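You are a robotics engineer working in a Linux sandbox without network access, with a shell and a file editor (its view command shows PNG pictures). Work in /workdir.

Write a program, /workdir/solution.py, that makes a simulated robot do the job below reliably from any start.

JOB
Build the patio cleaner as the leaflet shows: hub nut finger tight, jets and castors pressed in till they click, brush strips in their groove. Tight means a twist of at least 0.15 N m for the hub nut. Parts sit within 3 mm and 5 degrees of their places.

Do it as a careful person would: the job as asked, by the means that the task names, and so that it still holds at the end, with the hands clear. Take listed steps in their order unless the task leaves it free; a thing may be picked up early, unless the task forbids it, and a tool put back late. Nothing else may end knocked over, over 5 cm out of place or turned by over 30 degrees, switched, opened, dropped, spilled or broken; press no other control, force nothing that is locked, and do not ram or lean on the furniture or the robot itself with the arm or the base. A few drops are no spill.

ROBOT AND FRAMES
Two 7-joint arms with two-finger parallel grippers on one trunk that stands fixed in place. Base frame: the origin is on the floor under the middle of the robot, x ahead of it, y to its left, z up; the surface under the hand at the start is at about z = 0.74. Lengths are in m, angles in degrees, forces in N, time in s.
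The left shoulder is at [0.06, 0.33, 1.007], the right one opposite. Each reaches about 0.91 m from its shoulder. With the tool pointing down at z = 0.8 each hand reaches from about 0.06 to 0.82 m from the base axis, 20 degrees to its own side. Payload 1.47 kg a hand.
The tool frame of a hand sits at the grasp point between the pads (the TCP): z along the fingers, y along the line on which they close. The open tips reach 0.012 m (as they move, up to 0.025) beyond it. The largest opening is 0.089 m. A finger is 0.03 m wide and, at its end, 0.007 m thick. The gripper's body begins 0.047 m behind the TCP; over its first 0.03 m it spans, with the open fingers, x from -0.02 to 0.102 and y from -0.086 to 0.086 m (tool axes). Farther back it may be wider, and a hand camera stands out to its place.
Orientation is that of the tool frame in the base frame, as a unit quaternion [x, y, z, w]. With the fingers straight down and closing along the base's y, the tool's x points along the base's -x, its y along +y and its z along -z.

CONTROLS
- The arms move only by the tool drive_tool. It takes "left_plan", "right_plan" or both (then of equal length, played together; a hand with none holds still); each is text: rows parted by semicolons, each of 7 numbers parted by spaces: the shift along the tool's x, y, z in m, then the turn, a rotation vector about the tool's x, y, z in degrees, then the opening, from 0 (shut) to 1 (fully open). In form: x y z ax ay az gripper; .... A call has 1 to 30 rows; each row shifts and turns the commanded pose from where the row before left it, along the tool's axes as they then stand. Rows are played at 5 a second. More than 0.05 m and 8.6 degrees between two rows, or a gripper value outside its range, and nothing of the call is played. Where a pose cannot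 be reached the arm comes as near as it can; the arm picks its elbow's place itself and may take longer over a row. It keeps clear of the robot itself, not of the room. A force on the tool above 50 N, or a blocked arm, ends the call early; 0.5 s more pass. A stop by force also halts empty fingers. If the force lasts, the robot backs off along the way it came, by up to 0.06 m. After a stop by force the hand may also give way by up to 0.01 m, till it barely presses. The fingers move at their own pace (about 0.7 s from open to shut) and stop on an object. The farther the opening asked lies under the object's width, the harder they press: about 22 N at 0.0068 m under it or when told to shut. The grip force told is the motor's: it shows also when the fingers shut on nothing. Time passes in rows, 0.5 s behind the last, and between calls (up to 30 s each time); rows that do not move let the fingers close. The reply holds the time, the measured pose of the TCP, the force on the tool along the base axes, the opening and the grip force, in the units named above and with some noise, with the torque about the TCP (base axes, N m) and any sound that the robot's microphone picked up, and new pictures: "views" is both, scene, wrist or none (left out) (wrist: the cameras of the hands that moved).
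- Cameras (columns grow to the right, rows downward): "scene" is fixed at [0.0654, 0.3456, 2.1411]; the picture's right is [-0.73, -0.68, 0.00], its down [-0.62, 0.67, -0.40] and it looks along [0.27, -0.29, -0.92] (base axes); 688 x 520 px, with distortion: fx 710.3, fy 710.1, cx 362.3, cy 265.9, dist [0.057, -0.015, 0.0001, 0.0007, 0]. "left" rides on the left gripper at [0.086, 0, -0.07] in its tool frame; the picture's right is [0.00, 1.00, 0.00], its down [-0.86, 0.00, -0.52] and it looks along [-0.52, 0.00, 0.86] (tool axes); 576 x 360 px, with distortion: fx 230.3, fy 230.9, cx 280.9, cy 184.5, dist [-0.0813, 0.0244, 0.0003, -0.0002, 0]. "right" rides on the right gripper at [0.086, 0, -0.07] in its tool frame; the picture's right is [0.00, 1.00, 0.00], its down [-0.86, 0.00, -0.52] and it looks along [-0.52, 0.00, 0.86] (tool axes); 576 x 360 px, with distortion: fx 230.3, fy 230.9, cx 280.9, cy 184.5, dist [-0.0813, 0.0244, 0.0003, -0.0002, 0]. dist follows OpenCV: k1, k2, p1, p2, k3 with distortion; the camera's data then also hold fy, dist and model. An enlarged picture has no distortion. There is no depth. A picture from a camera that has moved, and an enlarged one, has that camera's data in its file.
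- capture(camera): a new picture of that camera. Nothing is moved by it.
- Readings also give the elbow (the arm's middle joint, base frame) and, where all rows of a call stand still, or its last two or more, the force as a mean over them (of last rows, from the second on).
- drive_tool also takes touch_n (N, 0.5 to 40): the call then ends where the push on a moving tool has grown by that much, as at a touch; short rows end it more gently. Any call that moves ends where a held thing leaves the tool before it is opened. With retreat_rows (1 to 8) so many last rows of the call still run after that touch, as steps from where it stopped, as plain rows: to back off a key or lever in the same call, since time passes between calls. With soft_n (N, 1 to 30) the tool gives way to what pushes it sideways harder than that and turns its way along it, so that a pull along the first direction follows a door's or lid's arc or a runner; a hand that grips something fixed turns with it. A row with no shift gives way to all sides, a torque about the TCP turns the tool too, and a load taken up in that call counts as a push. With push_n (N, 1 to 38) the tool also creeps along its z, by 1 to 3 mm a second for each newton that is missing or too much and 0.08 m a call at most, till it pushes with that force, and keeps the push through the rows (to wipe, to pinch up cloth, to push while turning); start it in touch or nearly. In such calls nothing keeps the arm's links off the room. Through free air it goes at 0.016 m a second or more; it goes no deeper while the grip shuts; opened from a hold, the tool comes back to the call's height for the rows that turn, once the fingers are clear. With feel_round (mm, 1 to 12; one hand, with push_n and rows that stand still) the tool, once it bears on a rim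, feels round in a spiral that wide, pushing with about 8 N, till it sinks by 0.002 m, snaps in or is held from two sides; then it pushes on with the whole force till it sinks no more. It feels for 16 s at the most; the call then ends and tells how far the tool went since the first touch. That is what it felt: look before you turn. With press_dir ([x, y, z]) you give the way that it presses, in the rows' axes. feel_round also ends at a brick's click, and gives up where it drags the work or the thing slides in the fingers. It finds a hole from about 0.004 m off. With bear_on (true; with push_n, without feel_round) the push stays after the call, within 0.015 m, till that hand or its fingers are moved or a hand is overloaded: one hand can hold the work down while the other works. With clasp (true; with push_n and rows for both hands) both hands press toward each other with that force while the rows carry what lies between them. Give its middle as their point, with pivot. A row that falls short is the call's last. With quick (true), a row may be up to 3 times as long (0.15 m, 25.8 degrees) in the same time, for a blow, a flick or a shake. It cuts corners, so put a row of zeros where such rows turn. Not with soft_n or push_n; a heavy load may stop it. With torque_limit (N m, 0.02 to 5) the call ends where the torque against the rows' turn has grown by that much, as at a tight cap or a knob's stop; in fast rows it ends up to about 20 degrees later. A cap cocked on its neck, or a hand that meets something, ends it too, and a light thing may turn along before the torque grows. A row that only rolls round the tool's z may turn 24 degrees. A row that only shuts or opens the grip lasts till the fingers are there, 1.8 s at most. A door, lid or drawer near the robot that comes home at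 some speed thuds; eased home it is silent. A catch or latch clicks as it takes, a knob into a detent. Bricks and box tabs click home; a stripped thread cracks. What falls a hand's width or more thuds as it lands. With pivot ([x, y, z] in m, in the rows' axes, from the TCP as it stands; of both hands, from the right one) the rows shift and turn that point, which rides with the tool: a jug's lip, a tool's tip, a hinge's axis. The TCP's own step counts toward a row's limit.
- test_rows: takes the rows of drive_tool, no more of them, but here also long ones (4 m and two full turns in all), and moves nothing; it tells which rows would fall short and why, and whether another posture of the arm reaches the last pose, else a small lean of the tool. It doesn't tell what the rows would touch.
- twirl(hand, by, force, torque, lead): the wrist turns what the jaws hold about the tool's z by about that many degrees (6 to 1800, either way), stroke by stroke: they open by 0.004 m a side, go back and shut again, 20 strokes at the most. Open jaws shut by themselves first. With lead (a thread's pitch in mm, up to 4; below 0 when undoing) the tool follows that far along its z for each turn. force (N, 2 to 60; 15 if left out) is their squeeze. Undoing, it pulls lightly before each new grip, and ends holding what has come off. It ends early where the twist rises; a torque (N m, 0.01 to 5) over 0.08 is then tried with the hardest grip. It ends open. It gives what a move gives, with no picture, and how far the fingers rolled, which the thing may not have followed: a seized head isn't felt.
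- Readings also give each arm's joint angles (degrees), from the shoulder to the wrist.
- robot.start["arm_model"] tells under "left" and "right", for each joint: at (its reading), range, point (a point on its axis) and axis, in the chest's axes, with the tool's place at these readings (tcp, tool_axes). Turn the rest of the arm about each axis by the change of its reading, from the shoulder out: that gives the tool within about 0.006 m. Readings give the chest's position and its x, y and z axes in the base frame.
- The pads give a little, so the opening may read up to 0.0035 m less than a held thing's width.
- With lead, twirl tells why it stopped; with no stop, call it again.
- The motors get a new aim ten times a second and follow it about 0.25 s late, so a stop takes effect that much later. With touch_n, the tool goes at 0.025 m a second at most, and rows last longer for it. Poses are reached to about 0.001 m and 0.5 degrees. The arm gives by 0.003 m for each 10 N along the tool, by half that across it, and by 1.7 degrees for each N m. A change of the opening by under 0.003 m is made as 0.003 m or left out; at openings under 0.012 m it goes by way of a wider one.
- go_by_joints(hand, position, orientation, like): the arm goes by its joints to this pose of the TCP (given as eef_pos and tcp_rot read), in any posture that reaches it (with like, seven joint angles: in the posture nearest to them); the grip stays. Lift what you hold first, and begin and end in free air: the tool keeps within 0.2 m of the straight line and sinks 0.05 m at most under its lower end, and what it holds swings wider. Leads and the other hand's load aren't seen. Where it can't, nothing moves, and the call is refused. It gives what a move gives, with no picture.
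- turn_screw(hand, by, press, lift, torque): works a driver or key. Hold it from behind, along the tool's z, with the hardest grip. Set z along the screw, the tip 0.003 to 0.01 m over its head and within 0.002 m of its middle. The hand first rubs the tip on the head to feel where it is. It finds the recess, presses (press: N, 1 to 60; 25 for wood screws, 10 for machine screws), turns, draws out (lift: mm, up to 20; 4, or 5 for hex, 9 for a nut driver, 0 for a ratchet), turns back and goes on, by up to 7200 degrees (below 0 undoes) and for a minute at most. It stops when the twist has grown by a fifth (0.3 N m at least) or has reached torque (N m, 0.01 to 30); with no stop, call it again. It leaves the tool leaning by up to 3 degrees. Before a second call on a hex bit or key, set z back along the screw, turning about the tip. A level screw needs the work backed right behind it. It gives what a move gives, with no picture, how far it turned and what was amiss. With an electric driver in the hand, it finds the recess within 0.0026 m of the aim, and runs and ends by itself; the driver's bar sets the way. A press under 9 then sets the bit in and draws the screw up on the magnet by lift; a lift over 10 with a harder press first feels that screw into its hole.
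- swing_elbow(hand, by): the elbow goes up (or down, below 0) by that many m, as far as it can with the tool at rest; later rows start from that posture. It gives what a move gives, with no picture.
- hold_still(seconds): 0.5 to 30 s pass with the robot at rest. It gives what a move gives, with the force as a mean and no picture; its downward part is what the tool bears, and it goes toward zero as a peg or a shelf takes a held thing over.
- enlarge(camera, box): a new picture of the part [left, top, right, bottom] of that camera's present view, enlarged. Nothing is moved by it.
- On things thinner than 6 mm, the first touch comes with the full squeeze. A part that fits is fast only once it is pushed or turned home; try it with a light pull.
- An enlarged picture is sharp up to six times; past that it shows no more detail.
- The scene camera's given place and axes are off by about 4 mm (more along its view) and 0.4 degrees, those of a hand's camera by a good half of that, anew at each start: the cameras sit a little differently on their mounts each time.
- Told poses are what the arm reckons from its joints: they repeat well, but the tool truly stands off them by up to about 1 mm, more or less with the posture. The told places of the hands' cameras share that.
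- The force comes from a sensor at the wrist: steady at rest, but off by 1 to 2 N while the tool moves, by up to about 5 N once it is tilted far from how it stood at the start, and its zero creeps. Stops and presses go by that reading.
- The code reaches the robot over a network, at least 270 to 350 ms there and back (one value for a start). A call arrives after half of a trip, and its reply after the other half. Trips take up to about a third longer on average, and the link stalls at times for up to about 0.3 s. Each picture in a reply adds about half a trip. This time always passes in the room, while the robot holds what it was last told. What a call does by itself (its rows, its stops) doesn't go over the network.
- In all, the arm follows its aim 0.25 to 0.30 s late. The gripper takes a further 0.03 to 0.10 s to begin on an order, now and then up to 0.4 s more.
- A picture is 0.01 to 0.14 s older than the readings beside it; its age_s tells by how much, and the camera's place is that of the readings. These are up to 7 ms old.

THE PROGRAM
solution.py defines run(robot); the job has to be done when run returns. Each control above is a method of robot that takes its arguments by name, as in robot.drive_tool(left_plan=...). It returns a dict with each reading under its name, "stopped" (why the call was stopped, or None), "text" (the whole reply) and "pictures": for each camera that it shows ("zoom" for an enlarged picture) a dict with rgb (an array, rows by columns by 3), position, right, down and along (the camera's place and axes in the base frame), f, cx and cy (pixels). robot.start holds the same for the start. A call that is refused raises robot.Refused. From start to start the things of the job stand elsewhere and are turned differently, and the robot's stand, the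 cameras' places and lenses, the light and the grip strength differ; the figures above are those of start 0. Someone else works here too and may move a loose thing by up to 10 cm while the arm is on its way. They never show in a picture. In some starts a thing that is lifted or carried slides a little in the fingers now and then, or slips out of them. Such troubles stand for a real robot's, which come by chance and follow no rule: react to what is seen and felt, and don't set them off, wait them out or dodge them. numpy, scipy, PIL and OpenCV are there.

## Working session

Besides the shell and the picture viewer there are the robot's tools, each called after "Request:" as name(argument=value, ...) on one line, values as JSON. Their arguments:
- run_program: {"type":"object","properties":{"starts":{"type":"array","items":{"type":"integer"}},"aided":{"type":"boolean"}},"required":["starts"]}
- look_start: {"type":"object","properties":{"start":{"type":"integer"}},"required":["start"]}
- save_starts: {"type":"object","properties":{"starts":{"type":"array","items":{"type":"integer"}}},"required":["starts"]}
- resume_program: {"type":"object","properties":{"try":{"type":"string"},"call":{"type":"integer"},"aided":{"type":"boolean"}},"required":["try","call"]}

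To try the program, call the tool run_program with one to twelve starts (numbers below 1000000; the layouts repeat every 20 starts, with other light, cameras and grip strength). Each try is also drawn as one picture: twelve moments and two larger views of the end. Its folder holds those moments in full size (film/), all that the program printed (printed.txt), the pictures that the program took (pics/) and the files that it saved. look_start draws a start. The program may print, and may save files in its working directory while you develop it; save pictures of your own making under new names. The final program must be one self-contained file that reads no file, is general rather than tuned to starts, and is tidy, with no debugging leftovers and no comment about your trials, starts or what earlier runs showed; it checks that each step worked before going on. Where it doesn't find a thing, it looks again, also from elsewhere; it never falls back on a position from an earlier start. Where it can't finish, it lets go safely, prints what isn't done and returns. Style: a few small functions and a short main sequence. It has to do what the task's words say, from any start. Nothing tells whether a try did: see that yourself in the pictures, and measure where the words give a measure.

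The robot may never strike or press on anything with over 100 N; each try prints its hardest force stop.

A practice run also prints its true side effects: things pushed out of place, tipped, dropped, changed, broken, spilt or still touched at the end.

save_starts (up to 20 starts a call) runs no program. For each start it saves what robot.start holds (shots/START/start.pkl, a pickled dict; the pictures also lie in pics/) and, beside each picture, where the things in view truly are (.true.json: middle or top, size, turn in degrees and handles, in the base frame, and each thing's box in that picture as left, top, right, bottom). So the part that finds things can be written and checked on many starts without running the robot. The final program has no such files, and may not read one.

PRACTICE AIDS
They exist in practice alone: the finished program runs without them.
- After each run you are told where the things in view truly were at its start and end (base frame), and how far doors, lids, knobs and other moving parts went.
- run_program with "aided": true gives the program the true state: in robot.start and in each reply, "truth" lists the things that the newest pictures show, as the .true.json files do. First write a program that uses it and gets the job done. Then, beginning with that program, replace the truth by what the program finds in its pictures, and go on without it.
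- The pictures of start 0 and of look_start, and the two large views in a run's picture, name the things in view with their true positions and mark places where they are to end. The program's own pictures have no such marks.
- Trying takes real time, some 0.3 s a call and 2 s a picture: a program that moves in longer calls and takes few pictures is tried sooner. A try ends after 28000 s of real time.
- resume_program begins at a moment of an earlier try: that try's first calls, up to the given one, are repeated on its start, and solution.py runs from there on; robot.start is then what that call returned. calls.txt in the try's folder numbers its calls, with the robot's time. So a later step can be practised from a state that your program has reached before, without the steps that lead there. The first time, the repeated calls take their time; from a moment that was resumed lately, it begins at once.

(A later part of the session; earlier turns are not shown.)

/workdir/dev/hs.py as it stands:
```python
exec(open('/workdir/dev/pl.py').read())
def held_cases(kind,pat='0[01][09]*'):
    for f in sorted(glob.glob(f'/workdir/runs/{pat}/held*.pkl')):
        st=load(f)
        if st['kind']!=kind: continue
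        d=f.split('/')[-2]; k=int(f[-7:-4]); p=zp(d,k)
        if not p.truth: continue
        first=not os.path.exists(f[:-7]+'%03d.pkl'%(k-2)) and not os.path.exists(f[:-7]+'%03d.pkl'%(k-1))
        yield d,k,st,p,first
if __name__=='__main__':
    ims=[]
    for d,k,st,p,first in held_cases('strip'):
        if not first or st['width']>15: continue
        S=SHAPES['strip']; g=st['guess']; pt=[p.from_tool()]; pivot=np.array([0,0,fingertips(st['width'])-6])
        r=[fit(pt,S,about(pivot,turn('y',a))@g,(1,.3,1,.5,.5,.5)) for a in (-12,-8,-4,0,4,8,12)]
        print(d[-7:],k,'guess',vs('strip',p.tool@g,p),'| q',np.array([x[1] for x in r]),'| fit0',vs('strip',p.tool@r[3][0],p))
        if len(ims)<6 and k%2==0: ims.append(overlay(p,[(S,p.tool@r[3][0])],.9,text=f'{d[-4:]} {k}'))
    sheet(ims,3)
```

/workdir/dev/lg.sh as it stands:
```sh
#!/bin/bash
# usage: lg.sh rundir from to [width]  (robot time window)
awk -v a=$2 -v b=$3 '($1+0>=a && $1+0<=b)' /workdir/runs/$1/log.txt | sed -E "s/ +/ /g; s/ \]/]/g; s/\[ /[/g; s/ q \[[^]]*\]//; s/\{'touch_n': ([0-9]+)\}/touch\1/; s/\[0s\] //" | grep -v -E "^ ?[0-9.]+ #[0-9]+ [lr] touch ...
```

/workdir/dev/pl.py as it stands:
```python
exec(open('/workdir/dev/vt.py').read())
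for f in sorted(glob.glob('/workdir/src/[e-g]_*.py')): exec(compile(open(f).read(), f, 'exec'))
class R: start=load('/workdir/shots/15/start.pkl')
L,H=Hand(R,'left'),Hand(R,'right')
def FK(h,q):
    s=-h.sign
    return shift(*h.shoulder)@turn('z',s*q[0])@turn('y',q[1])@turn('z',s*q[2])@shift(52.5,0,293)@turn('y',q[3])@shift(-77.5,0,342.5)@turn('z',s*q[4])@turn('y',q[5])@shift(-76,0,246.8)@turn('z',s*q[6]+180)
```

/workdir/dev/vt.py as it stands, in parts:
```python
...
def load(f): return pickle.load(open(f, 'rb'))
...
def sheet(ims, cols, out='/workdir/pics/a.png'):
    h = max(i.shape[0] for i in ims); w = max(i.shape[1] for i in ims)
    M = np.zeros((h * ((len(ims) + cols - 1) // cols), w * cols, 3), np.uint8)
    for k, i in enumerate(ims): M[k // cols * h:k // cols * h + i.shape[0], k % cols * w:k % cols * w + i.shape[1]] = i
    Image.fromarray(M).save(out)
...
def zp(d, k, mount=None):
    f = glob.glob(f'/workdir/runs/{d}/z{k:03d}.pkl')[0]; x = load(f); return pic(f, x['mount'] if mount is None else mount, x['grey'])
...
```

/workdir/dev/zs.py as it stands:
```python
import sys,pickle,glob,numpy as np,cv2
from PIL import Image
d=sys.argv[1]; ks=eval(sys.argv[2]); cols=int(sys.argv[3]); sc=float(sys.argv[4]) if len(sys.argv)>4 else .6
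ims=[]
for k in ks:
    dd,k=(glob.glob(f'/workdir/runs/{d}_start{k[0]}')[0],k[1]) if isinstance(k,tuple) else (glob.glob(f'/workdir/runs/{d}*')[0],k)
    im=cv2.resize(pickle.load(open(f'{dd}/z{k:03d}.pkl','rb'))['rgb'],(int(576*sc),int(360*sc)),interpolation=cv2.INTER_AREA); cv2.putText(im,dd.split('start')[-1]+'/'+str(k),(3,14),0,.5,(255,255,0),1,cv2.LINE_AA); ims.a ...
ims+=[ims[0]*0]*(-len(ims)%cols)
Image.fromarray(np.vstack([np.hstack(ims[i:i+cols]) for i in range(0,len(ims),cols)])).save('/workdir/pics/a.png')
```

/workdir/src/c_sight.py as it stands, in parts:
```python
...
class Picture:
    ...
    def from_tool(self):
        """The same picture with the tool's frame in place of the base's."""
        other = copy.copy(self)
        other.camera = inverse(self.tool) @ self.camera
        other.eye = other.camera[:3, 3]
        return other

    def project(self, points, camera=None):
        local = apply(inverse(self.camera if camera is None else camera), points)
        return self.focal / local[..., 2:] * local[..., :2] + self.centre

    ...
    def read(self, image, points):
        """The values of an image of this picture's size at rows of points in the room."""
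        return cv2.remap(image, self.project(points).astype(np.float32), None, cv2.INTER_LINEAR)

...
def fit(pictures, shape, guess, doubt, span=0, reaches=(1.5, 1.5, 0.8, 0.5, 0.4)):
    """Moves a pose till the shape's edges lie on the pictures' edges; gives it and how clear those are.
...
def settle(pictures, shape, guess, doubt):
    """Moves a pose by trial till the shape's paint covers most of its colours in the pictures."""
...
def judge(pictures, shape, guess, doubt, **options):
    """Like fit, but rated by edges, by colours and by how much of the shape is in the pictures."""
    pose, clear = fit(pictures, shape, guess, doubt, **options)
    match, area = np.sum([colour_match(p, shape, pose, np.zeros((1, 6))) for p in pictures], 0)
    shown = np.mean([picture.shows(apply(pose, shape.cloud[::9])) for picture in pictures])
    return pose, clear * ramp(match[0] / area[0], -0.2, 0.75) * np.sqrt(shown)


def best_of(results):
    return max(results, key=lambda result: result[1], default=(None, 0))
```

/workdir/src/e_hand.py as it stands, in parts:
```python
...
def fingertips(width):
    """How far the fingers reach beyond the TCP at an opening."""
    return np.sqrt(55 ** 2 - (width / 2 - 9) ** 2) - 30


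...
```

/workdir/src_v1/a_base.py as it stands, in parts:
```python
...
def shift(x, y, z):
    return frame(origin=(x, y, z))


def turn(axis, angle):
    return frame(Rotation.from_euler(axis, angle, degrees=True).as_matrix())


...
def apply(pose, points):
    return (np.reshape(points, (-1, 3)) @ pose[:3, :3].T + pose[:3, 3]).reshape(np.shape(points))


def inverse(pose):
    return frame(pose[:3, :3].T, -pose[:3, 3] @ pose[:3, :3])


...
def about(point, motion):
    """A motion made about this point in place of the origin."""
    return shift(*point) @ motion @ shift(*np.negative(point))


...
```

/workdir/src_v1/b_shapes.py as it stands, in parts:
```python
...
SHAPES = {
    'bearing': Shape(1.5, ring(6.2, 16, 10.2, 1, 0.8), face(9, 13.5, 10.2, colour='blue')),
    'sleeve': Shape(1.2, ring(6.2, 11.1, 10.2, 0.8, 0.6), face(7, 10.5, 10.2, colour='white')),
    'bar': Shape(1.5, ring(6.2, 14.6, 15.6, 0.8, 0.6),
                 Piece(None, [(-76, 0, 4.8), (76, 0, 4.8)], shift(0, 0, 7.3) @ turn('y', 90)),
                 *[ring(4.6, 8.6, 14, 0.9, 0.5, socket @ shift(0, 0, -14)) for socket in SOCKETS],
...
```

View /workdir/pics/a.png

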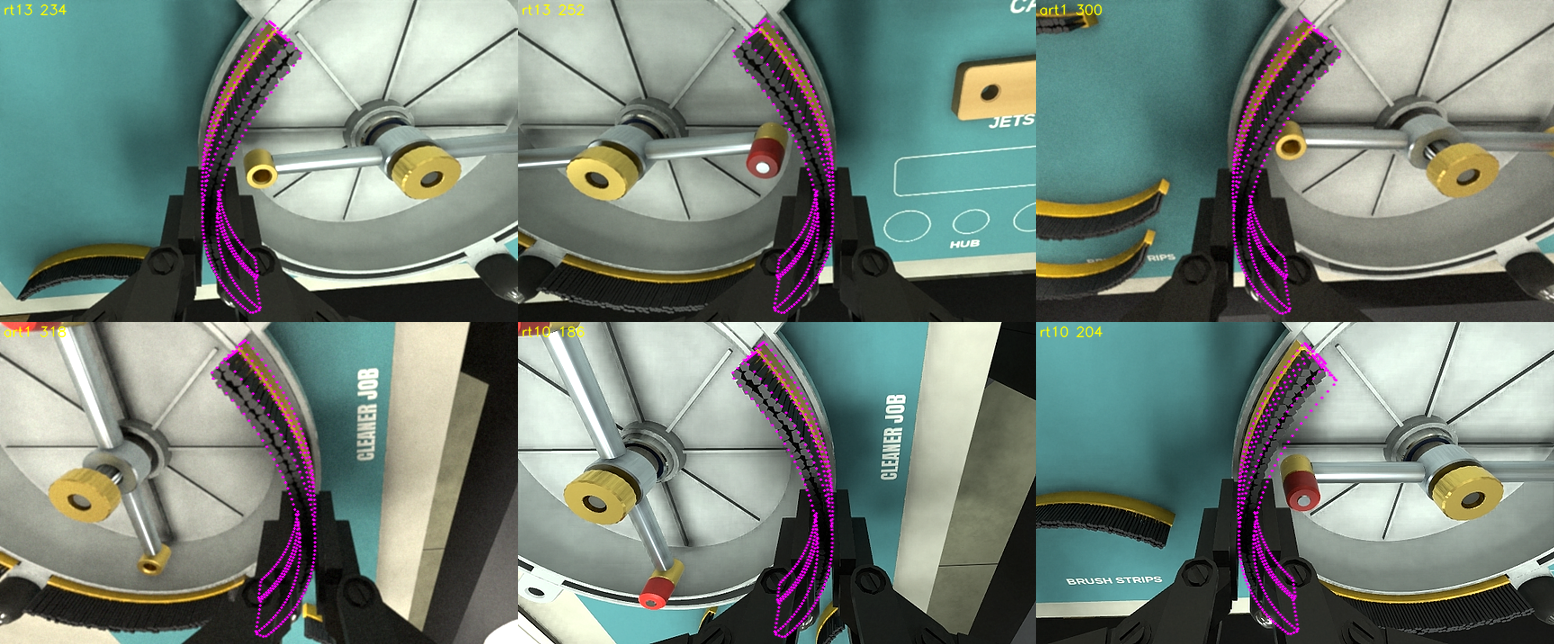

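```bash
cd /workdir && cat > /tmp/h2.py <<'E'
__name__='x'; exec(open('/workdir/dev/hs.py').read())
g0={}
for d,k,st,p,first in held_cases('strip'):
    if st['width']>15: continue
    if first: g=st['guess']
    elif 'start15' in d and k>164: continue
    S=SHAPES['strip']; pt=[p.from_tool()]; pivot=np.array([0,0,fingertips(st['width'])-6]); t0=time.time()
    H_=[(a,y,x) for a in (0,-4,4,-8,8,-12,12) for y in (0,-2,2,-4,4) for x in (0,-3,3)]
    r=[fit(pt,S,shift(x,0,0)@about(pivot,turn('y',a)@turn('z',y))@g,(1,.3,1,.5,1,.7),reaches=(1,.6,.4)) for a,y,x in H_]
    o=np.argsort([-x[1] for x in r])
    print(d[-7:],k,'%.1fs'%(time.time()-t0),'q0 %.2f'%r[0][1],' '.join('%s%.2f'%(str(H_[i]).replace(' ',''),r[i][1]) for i in o[:3]),vs('strip',p.tool@r[o[0]][0],p))
E
python3 /tmp/h2.py
```

```text
start13 225 1.3s q0 0.46 (0,0,0)0.46 (-4,0,0)0.43 (0,2,3)0.42 err [-1.  -0.1 -0.1] tilt 0.6/1 yaw -96.9/-97
start13 234 1.5s q0 0.45 (0,0,0)0.45 (-4,0,0)0.43 (0,-2,-3)0.41 err [ 0.3 -0.6 -0.7] tilt 0.4/0 yaw -7.5/-7
start13 243 1.3s q0 0.32 (-4,0,0)0.41 (0,2,-3)0.41 (0,2,0)0.41 err [-0.1 -0.3  0.1] tilt 3.4/0 yaw 82.4/83
start13 252 1.4s q0 0.30 (0,2,-3)0.40 (0,2,0)0.40 (-12,4,-3)0.38 err [-0.9  0.  -1.7] tilt 0.5/0 yaw 171.2/173
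_start1 300 1.4s q0 0.48 (0,0,0)0.48 (0,2,3)0.45 (0,-2,-3)0.43 err [ 1.4 -1.1 -0.4] tilt 0.5/1 yaw -6.1/-6
_start1 309 1.8s q0 0.44 (0,0,0)0.44 (0,-2,-3)0.43 (-4,2,0)0.43 err [ 0.6 -1.2 -0.7] tilt 0.3/0 yaw -95.3/-95
_start1 318 1.5s q0 0.43 (0,0,0)0.43 (0,-2,3)0.39 (-4,0,0)0.39 err [ 1.5 -0.7 -0.3] tilt 0.5/0 yaw 84.4/85
_start1 327 1.7s q0 0.31 (-12,2,0)0.37 (-12,4,-3)0.36 (-4,2,0)0.35 err [2.5 1.7 7.3] tilt 11.9/0 yaw 172.0/174
start10 186 1.7s q0 0.43 (-4,0,0)0.43 (0,0,0)0.43 (-4,-2,3)0.41 err [ 0.8  1.  -0.3] tilt 2.7/0 yaw 87.9/88
start10 195 1.4s q0 0.47 (0,0,0)0.47 (-4,0,0)0.44 (0,2,3)0.42 err [-0.  -0.6 -0.7] tilt 0.4/0 yaw -92.1/-92
start10 204 1.3s q0 0.31 (0,-2,3)0.42 (0,-4,0)0.42 (-4,-2,0)0.41 err [ 3.4 -0.9 -0.7] tilt 0.5/0 yaw -0.4/1
start10 206 1.5s q0 0.32 (-8,-4,0)0.43 (-12,-4,-3)0.42 (-8,-2,3)0.41 err [ 0.5 -0.8 -2.5] tilt 2.2/3 yaw 1.2/0
start10 208 1.4s q0 0.29 (-12,-2,0)0.40 (-8,-4,0)0.39 (-8,-2,3)0.39 err [ 0.3 -0.3 -1.9] tilt 6.4/9 yaw -3.4/-3
start10 210 1.3s q0 0.32 (-12,-2,0)0.38 (-12,0,3)0.37 (-8,-2,0)0.37 err [-0.2 -1.2 -3.9] tilt 6.7/1 yaw -2.5/-3
start10 219 1.4s q0 0.48 (0,0,0)0.48 (0,2,-3)0.47 (0,-2,3)0.46 err [ 0.3  0.2 -0.9] tilt 0.5/0 yaw 179.8/180
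start15 160 1.7s q0 0.31 (-4,2,0)0.35 (-4,0,0)0.33 (-8,2,0)0.32 err [-0.8  0.9 -0.5] tilt 3.8/0 yaw -91.8/-90
start15 162 1.4s q0 0.31 (-4,2,0)0.33 (-4,4,-3)0.32 (-12,4,0)0.32 err [-1.   0.9 -1.1] tilt 3.7/1 yaw -91.8/-90
start15 164 1.3s q0 0.30 (-4,2,0)0.33 (-4,0,0)0.33 (8,-2,-3)0.32 err [-0.6  1.4 -0.7] tilt 3.6/1 yaw -91.8/-90
start15 216 1.3s q0 0.31 (-4,2,0)0.33 (-4,4,0)0.33 (-4,0,0)0.32 err [-0.5  1.4  0.1] tilt 4.3/0 yaw -89.6/-88
_start2 303 1.3s q0 0.39 (8,-4,0)0.40 (8,-2,3)0.39 (0,0,0)0.39 err [ 0.7 -1.2 -0.4] tilt 7.9/0 yaw -27.2/-32
_start2 312 1.3s q0 0.40 (-12,4,3)0.42 (-8,2,0)0.41 (-4,2,0)0.41 err [-1.2 -0.3 -1.1] tilt 12.1/0 yaw -125.4/-122
_start2 329 1.3s q0 0.38 (8,-4,0)0.41 (-12,4,3)0.41 (-12,2,0)0.40 err [ 1.3  1.6 -0.4] tilt 7.8/0 yaw 64.7/61
_start2 338 1.3s q0 0.47 (0,0,0)0.47 (-4,0,0)0.43 (0,-2,3)0.43 err [-0.1  0.8 -0. ] tilt 0.3/1 yaw 150.4/150
```

```bash
cd /workdir && cat > /tmp/h3.py <<'E'
__name__='x'; exec(open('/workdir/dev/hs.py').read())
E_=[]
for d,k,st,p,first in held_cases('strip'):
    if st['width']>15 or not first: continue
    g=st['guess']; S=SHAPES['strip']; pt=[p.from_tool()]; pivot=np.array([0,0,fingertips(st['width'])-6]); t0=time.time()
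    t=tr(p,'strip',apply(p.tool@g,MID['strip'])); T=shift(*np.array(t['centre'])*1000)@turn('z',t['yaw'])@shift(*np.negative(MID['strip']))
    def err(h): return apply(inverse(T)@p.tool@h,(0,-111,0))-(0,-111,0)
    D=(1,.3,1,.5,.5,1.5); row=[err(g)]
    for pert in (np.eye(4),about(pivot,turn('z',3)),about(pivot,turn('z',-3))):
        a=settle(pt,S,pert@g,(1.5,.3,1,.3,.3,2.5)); b,q=fit(pt,S,a,D,reaches=(1,.6,.4)); 
        c,q2=best_of(judge(pt,S,about(pivot,turn('z',y))@pert@g,D) for y in (0,-1.5,1.5,-3,3,-4.5,4.5))
        row+=[err(a),err(b),err(c)]
    E_.append(row); print(d[-7:],k,' '.join('%4.1f,%4.1f |'%tuple(e[:2]) for e in row),'%.2f %.2f'%(q,q2))
print(np.sqrt(np.mean(np.square(E_),0)).T)
E
python3 /tmp/h3.py
```

```text
start13 225  0.1,-1.3 | -0.5,-1.2 |  0.4,-1.1 |  0.4,-1.1 | -0.5,-1.2 |  0.4,-1.1 |  0.4,-1.1 | -0.6,-1.4 |  0.2,-1.1 |  0.4,-1.1 | 0.45 0.46
start13 234 -0.5,-0.8 | -1.2,-0.8 | -0.6,-0.6 | -0.7,-0.5 | -1.2,-0.7 | -0.5,-0.6 | -0.7,-0.5 | -1.0,-0.8 | -0.5,-0.6 | -0.7,-0.5 | 0.45 0.45
start13 243 -0.6,-0.4 | -2.2,-0.4 | -2.5, 0.0 | -2.2, 0.2 | -2.4,-0.4 | -2.6,-0.0 | -2.2, 0.2 | -2.2,-0.3 | -2.5, 0.1 | -2.2, 0.2 | 0.43 0.46
start13 252 -0.3,-0.3 | -1.7,-0.4 | -2.2,-0.0 | -2.0, 0.1 | -1.8,-0.3 | -2.2,-0.1 | -2.0, 0.1 | -1.4,-0.3 | -2.2, 0.0 | -2.0, 0.1 | 0.43 0.45
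_start1 300  1.1,-1.3 |  0.8,-1.3 |  1.3,-1.0 |  1.1,-1.0 |  0.4,-1.3 |  0.8,-1.0 |  1.1,-1.0 |  1.0,-1.3 |  1.3,-1.0 |  1.1,-1.0 | 0.48 0.49
_start1 309  0.3, 0.5 | -0.4, 0.6 |  0.2, 0.8 |  0.6, 0.7 | -0.5, 0.6 |  0.2, 0.8 |  0.6, 0.7 | -0.2, 0.5 |  0.6, 0.7 |  0.6, 0.7 | 0.44 0.44
_start1 318 -0.7,-2.0 | -1.0,-2.0 | -1.7,-1.7 | -1.5,-1.6 | -1.0,-2.0 | -1.6,-1.7 | -1.5,-1.6 | -0.7,-2.0 | -1.6,-1.7 | -1.5,-1.6 | 0.43 0.45
_start1 327 -0.9,-0.7 | -1.3,-0.7 | -1.9,-0.6 | -2.1,-0.5 | -4.5,-2.7 | -4.7,-2.5 | -2.1,-0.5 |  1.9, 1.1 |  1.7, 1.2 | -2.1,-0.5 | 0.32 0.40
start10 186 -0.0,-1.0 |  0.4,-1.0 |  0.2,-0.7 | -0.1,-0.7 |  0.9,-1.1 |  0.3,-0.7 | -0.1,-0.7 |  0.8,-1.0 |  0.7,-0.6 | -0.1,-0.7 | 0.41 0.45
start10 195  0.5,-0.2 | -0.7,-0.2 |  0.3,-0.0 |  0.5,-0.0 | -0.9,-0.2 |  0.2, 0.0 |  0.5,-0.0 | -0.2,-0.3 |  0.6,-0.1 |  0.5,-0.0 | 0.46 0.47
start10 204 -5.5,-0.7 | -0.7,-0.9 | -0.2,-0.8 |  0.5,-1.0 | -1.3,-0.6 | -0.6,-0.6 | -0.5,-0.8 | -0.1,-1.2 |  0.5,-1.1 |  0.5,-1.0 | 0.45 0.45
start10 219 -0.7,-0.6 | -0.0,-0.4 | -0.1,-0.1 | -0.4,-0.1 |  0.9, 0.0 |  0.0, 0.1 | -0.4,-0.1 | -0.7,-1.4 | -1.6,-1.3 | -0.4,-0.1 | 0.37 0.51
start15 160  0.1,-1.1 | -0.5,-1.0 | -0.1,-0.7 |  0.2,-0.6 | -0.8,-1.0 | -0.2,-0.7 |  0.2,-0.6 | -0.3,-1.1 |  0.1,-0.8 |  0.2,-0.6 | 0.31 0.34
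start15 216 -0.2,-0.8 | -0.8,-0.8 | -0.0,-0.6 | -0.1,-0.3 | -1.0,-0.8 | -0.3,-0.5 | -0.1,-0.3 | -0.7,-0.8 |  0.1,-0.6 | -0.1,-0.3 | 0.31 0.35
_start2 303  0.4,-0.8 |  0.2,-0.8 |  1.1,-0.7 |  1.4,-0.7 |  0.1,-0.8 |  1.2,-0.7 |  1.4,-0.7 |  0.4,-0.8 |  1.3,-0.7 |  1.4,-0.7 | 0.38 0.41
_start2 312  0.8,-1.0 |  0.1,-1.0 |  0.9,-0.9 |  1.8,-1.0 | -0.1,-1.0 |  0.9,-0.9 |  1.8,-1.0 |  0.2,-1.0 |  1.3,-0.9 |  1.8,-1.0 | 0.38 0.41
_start2 329 -0.6,-0.6 | -0.4,-0.6 |  0.5,-0.4 | -0.0,-0.0 | -0.5,-0.5 |  0.5,-0.3 | -0.0,-0.0 | -0.2,-0.6 |  0.6,-0.5 | -0.0,-0.0 | 0.39 0.46
_start2 338  1.2,-0.7 |  2.8,-0.7 |  1.7,-0.5 |  1.3,-0.6 |  2.3,-0.8 |  1.4,-0.6 |  1.3,-0.6 |  3.0,-0.7 |  1.8,-0.5 |  1.3,-0.6 | 0.47 0.47
[[1.43 1.13 1.18 1.18 1.56 1.54 1.19 1.16 1.27 1.18]
 [0.92 0.92 0.76 0.73 1.08 0.93 0.72 1.01 0.87 0.73]
 [0.67 0.78 0.57 0.68 0.77 0.59 0.67 0.77 0.51 0.68]]
```

```bash
cd /workdir && grep " measure_held " runs/009*/log.txt runs/010*/log.txt | python3 -c "
import sys,re,numpy as np,collections
S=collections.defaultdict(list)
for l in sys.stdin:
    m=re.search(r'runs/(\w+)/log.txt: *([\d.]+) .*\] (\w+) \[.*err \[(.*?)\] tilt (\d+)/(\d+).* q([\d.]+) slide \[(.*)\]',l)
    if not m or m[3]=='strip': continue
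    e=np.array(m[4].split(),float); s=np.array(m[8].split(),float); dt=abs(int(m[5])-int(m[6])); S[m[3]].append([*abs(e),dt,float(m[7])])
    if np.abs(e[:2]).max()>2 or dt>2 or np.abs(s[3:]).max()>4 or np.abs(s[:3]).max()>3: print(m[1],m[2],m[3],e,m[5],m[6],m[7],s)
for k,v in S.items(): print(k,len(v),np.mean(v,0).round(2),np.min(v,0)[-1])
"; grep -h -B1 -A1 "feel_round" runs/010*/log.txt | grep -E "lower_in|feel" | sed -E "s/ +/ /g; s/ q \[[^]]*\]//; s/.*'feel_round': 3\}//; s/the (left|right) tool went since the first touch://; s/stopped in row.*: it/it/" | cut -c1-110 | paste - - | cut -c1-220
```

```text
009_start13 544.4 jet [-1.7  2.3  0.8] 2 0 0.70 [ 1.2  0.5  0.3 -0.6 -1.6  0.9]
009_start13 1142.6 castor [-0.9  2.6 -0.9] 2 0 0.71 [ 1.7  0.6 -1.   0.   2.  -0.1]
009_start13 1259.2 castor [-2.3  1.3  0.1] 0 0 0.77 [ 0.   0.7 -0.3  0.   0.3 -0. ]
010_start1 1389.5 jet [-1.2 -1.2 -1.5] 93 93 0.81 [ -0.3   0.5   1.2   0.4 -15.    0.3]
010_start1 1611.7 jet [ 1.1 -0.1  0.3] 92 89 0.72 [ 0.1 -0.1 -1.5 -0.7 -0.1  3. ]
010_start10 317.3 nut [-2.6 -1.3 -1.8] 1 1 0.70 [-2.2 -0.3  1.7  0.1 -1.3  0. ]
010_start15 673.2 jet [-1.2  0.3 -0.9] 7 0 0.82 [-1.9 -0.1  0.3  0.1 -6.4  0.1]
010_start2 1948.3 jet [-0.6 -1.1 -1.1] 93 92 0.78 [-1.   0.2  0.7  0.5  5.  -1. ]
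bearing 9 [0.6  0.71 0.36 0.11 0.78] 0.73
sleeve 8 [0.85 0.82 1.02 0.62 0.7 ] 0.67
bar 8 [0.42 0.68 0.66 0.5  0.6 ] 0.49
nut 9 [1.09 0.98 0.59 0.22 0.71] 0.7
jet 60 [0.67 0.68 0.66 0.6  0.77] 0.69
castor 34 [0.78 0.66 0.62 0.53 0.73] 0.68
 [541.5 90.3 822.3] w25.7 F [ 3.2 -0.2 6.9] [' [-0.0006, -0.002, 0.0]']	2136.9 lower_in z241 #893 [0s] True off [-1.5 -2.9 -2.2]
 [547.8 -5.8 820.9] w7.9 F [ 0.5 1. -0.6] [' [-0.0005, -0.0007, -0.0052]', 'it sank and bears again, or is hel	2677.0 lower_in z310 #1212 [0s] True off [-0.7 -0.5 -1.4]
 [496. 0.4 797.7] w21.7 F [0.6 0.4 0.9] [' [-0.0035, -0.0024, -0.0256]', 'it sank and bears again, or is held 	 222.9 lower_in z31 #93 [0s] True off [-3.1 -2.5 -2.8]
 [497.8 107.9 823.4] w8.4 F [-1. 0.6 1. ] [' [-0.0034, 0.0008, -0.005]', 'it sank and bears again, or is held 	1515.4 lower_in z205 #675 [0s] False off [-3.7 1. 2.3]
 [499.7 110.2 821.1] w8.0 F [-2.3 1.8 7.8] [' [-0.0009, 0.0027, -0.0038]']	1544.8 lower_in z209 #685 [0s] False off [-1. 2.9 4.4]
 [498.5 110.4 821.8] w8.4 F [-3. 1. 9.] [' [0.0013, 0.0015, 0.0]']	1575.4 lower_in z211 #696 [0s] False off [1.4 2.7 7.5]
 [ 483.5 -107.8 821. ] w8.0 F [-1.2 4.5 9.4] [' [0.0014, -0.0002, -0.0004]']	1650.0 lower_in z220 #731 [0s] True off [ 0.5 -0. -0.7]
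 [ 441.6 -101.8 795.7] w20.9 F [-5.5 0.5 12.5] [' [0.0009, 0.0007, -0.0011]']	 239.6 lower_in z31 #89 [0s] True off [-2.7 -0.9 -3.2]
 [ 335.5 -180.1 820. ] w25.6 F [1.6 2.1 9.3] [' [0.0005, 0.0009, -0.0002]']	 822.9 lower_in z84 #341 [0s] True off [ 0.3 2.5 -3. ]
 [520.7 -15.1 820.7] w25.6 F [-1.2 -1. 8.8] [' [0.0006, -0.0004, -0.0004]']	1244.9 lower_in z136 #568 [0s] True off [-0.5 -0.8 -2.3]
 [542.1 45.6 795. ] w20.8 F [0.9 2.2 5.8] [' [-0.0001, -0.0004, -0.0021]']	 628.8 lower_in z77 #222 [0s] True off [-4. -3.3 -4.5]
 [440.4 -52.6 789.4] w28.3 F [-3.9 -3.5 9.9] [' [-0.0002, 0.0008, -0.0014]']	1394.5 lower_in z135 #1179 [0s] True off [ -4.4 -2.1 -18.5]
 [ 533.5 -110.6 820.4] w8.1 F [-0.8 3.7 10.1] [' [0.0, -0.0002, -0.0003]']	3190.4 lower_in z313 #2592 [0s] True off [-0.4 -0.3 -1.8]
 [589.7 -2.1 796.9] w22.0 F [0.7 0.1 1.4] [' [-0.004, -0.0027, -0.0264]', 'it sank and bears again, or is held	 255.5 lower_in z36 #110 [0s] True off [-4. -2.8 -2.7]
 [589. -52.7 788.5] w31.9 F [0.5 0.9 1.5] [' [-0.0045, -0.004, -0.0349]', 'it sank and bears again, or is held	 172.6 lower_in z24 #69 [0s] True off [-4.1 -4. -3.2]
 [ 493.5 -100.2 797. ] w21.2 F [0. 0.6 1.6] [' [-0.0032, -0.0018, -0.0258]', 'it sank and bears again, or is h	 245.7 lower_in z31 #115 [0s] True off [-2.3 -1.8 -2.9]
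```

```bash
cd /workdir && (dev/lg.sh 010_start1 1275 1298; dev/lg.sh 010_start1 1318 1342;  dev/lg.sh 010_start1 2240 2345; dev/lg.sh 010_start1 2375 2470; dev/lg.sh 010_start2 1415 1435; dev/lg.sh 010_start3 188 206) | grep -v "scan\|test_rows\|follow\|push_n" | cut -c1-165; python3 dev/zs.py 010 "[(1,150),(1,155),(1,260),(1,265),(1,278),(1,283)]" 3 0.6
```

```text
1278.4 inspect z149 #432 [1s] jet [597 76 749] err [-0.2 0.5 -0.3] tilt 93/93 yaw 160.6/71.0 q0.68
1278.4 choose_transfer z149 #433 [2s] r [602 75 768] lean 3 cam+0 roll 124 w24+10 in hand [5. 5.6 19.4] RELAY [289. 226.4 759.5]
1296.6 #440 r touch4 [602.2 74.8 771.5] w34.0 F [0.2 -0.4 1.3] ['touched']
1297.9 pick z150 #441 FAILED w34.0 fit q0.67 d [-0.1 -0. 0.1 -0.3 0.1 -0.3]
1322.2 inspect z154 #451 [1s] jet [597 75 749] err [-0.5 0.3 -0.1] tilt 93/93 yaw 160.3/71.0 q0.66
1322.2 choose_transfer z154 #452 [2s] r [602 75 768] lean 3 cam+0 roll 124 w24+10 in hand [5. 5.6 19.4] RELAY [289. 226.5 759.5]
1339.5 #459 r touch4 [602. 74.2 773.6] w33.3 F [0.7 -0.5 0.1] ['touched']
1341.0 pick z155 #460 FAILED w33.3 fit q0.66 d [0.2 0. 0.1 -0.3 0.1 -0.3]
2253.6 inspect z255 #961 [1s] castor [560 -314 763] err [-0.6 0.5 -1.] tilt 90/90 yaw -48.1/-48.0 q0.60
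2253.6 choose_transfer z255 #962 [1s] r [573 -302 780] lean 0 cam+0 roll 39 w10+10 in hand [-22.1 -0. 16.8] RELAY [338.2 -224.2 763.1]
2267.3 #968 r touch4 [573.6 -301.4 794.7] w20.1 F [-0.2 -0.7 0.6] ['touched']
2268.6 pick z256 #969 FAILED w19.5 fit q0.73 d [0.1 0.1 -0.1 -0.2 0.2 0.3]
2286.9 inspect z260 #979 [1s] castor [561 -315 763] err [-0.5 0.6 -1.4] tilt 90/90 yaw -48.6/-49.0 q0.58
2286.9 choose_transfer z260 #980 r [565 -312 779] lean 0 cam+0 roll 39 w26+4 in hand [-10. 0. 16.9] RELAY [338.2 -224.3 763.]
2300.1 #986 r touch4 [564.6 -312.1 792.2] w29.0 F [0. -0.6 0.7] ['touched']
2301.3 pick z261 #987 FAILED w29.0 fit q0.71 d [-0.2 0.1 0.2 -0.2 0.3 0.2]
2318.6 inspect z265 #997 [1s] castor [570 -242 763] err [-0. 0.6 -1.1] tilt 90/90 yaw 9.1/10.0 q0.60
2318.6 choose_transfer z265 #998 r [577 -261 779] lean 42 cam+38 roll 86 w26+10 in hand [-0. 0. 21.9]
2335.1 pick z266 #1006 ok w25.7 fit q0.66 d [-0.1 -0. 0. -0.1 -0. 0.6]
2340.5 measure_held z267 #1008 castor [331 -82 825] err [-1.2 -0.1 -0.8] tilt 1/0 yaw -110.9/-49.0 q0.72 slide [0.7 0.2 -0.3 0.1 0.3 -0.1]
2340.5 line_up z267 #1008 r [344 -91 821] lean 50 cam-50 roll -77
2376.0 look_at_seat z271 #1030 [3s] castor [331 -81 798] err [0. -0.4 -0.7] tilt 0/0 yaw -140.7/-48.0 q0.65 off [0.4 -0.1 0.9] []
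2376.0 install z271 #1030 [14s] ======== castor True
2389.6 inspect z273 #1035 [2s] castor [562 -315 762] err [-0.3 0.6 -1.6] tilt 90/90 yaw -49.1/-49.0 q0.54
2389.6 choose_transfer z273 #1036 r [565 -312 779] lean 0 cam-0 roll 39 w26+4 in hand [-10. -0. 16.9] RELAY [338.2 -224.4 763.]
2403.5 #1042 r touch4 [566. -311.2 789.7] w29.0 F [0.9 -0.6 -0.6] ['touched']
2405.0 pick z274 #1043 FAILED w29.0 fit q0.71 d [-0.3 0.2 0.3 -0.2 0.3 0.6]
2422.5 inspect z278 #1053 [1s] castor [562 -316 762] err [-0.4 0.4 -1.7] tilt 90/90 yaw -48.8/-49.0 q0.55
2422.5 choose_transfer z278 #1054 r [565 -312 779] lean 0 cam-0 roll 39 w26+4 in hand [-10. 0. 16.9] RELAY [338.2 -224.4 763.]
2435.4 #1060 r touch4 [565.2 -312.2 792.1] w29.0 F [0.4 -1. 0.4] ['touched']
2436.9 pick z279 #1061 FAILED w29.0 fit q0.71 d [-0.3 0. 0.3 -0.3 0.3 0.4]
2454.4 inspect z283 #1071 [1s] castor [562 -316 762] err [-0.3 0.4 -1.7] tilt 90/90 yaw -49.0/-49.0 q0.52
2454.4 choose_transfer z283 #1072 r [566 -312 779] lean 0 cam+0 roll 39 w26+4 in hand [-10. 0. 16.9] RELAY [338.2 -224.4 763.]
1428.1 inspect z141 #1198 [1s] nut [292 -384 756] err [-0.2 -0.2 -0.7] tilt 0/0 yaw 2.9/-113.0 q0.71
1428.1 choose_transfer z141 #1199 r [286 -382 779] lean 10 cam-10 roll -3 w28+10 in hand [10. -0. 21.8]
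1434.6 pick z142 #1202 FAILED w42.8 fit q0.20 d [1.6 0. -0.2 -0. 0. -0.]
 188.7 inspect z28 #74 [1s] sleeve [447 -84 755] err [-0.1 -0.5 0.1] tilt 0/0 yaw 0.0/-97.0 q0.76
 188.7 choose_transfer z28 #75 r [447 -84 777] lean 0 cam+0 roll -13 w22+10 in hand [0. -0. 22.]
 205.3 pick z29 #85 FAILED w8.0 fit q0.79 d [-0.7 -0.1 0.1 0. -0.1 -0.]
```

View /workdir/pics/a.png

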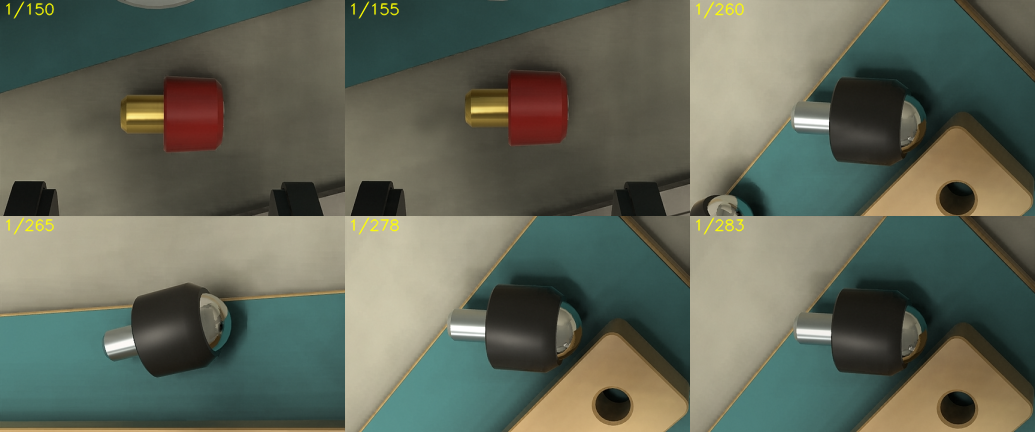

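```bash
cd /workdir && cat > /tmp/o.py <<'E'
exec(open('/workdir/dev/vt.py').read())
ims=[]
def rect(p,im,B,x0,x1,y0,y1,z,col):
    P=apply(B,np.array([(x0,y0,z),(x1,y0,z),(x1,y1,z),(x0,y1,z)],float)); cv2.polylines(im,[(p.project(P)*16).astype(np.int32)],True,col,1,cv2.LINE_AA,4)
for s in (1,2,3,5,8,10):
    d=f'010_start{s}'; st=load(f'/workdir/runs/{d}/tile016.pkl'); p=zp(d,16); im=p.rgb.copy(); B=st['deck']
    rect(p,im,B,60,96,-339,-147,17,(255,0,255)); rect(p,im,B,-16,19,-277,-188,12,(255,0,255)); rect(p,im,B,-175,135,-360,360,0,(255,0,0)); rect(p,im,B,72,400,-620,-402,85,(0,255,0)); rect(p,im,B,72,400,-620,-402,-10,(255,255,0))
    ims.append(im[:260,200:])
sheet(ims,3)
E
python3 /tmp/o.py
```

```text
(no output)
```

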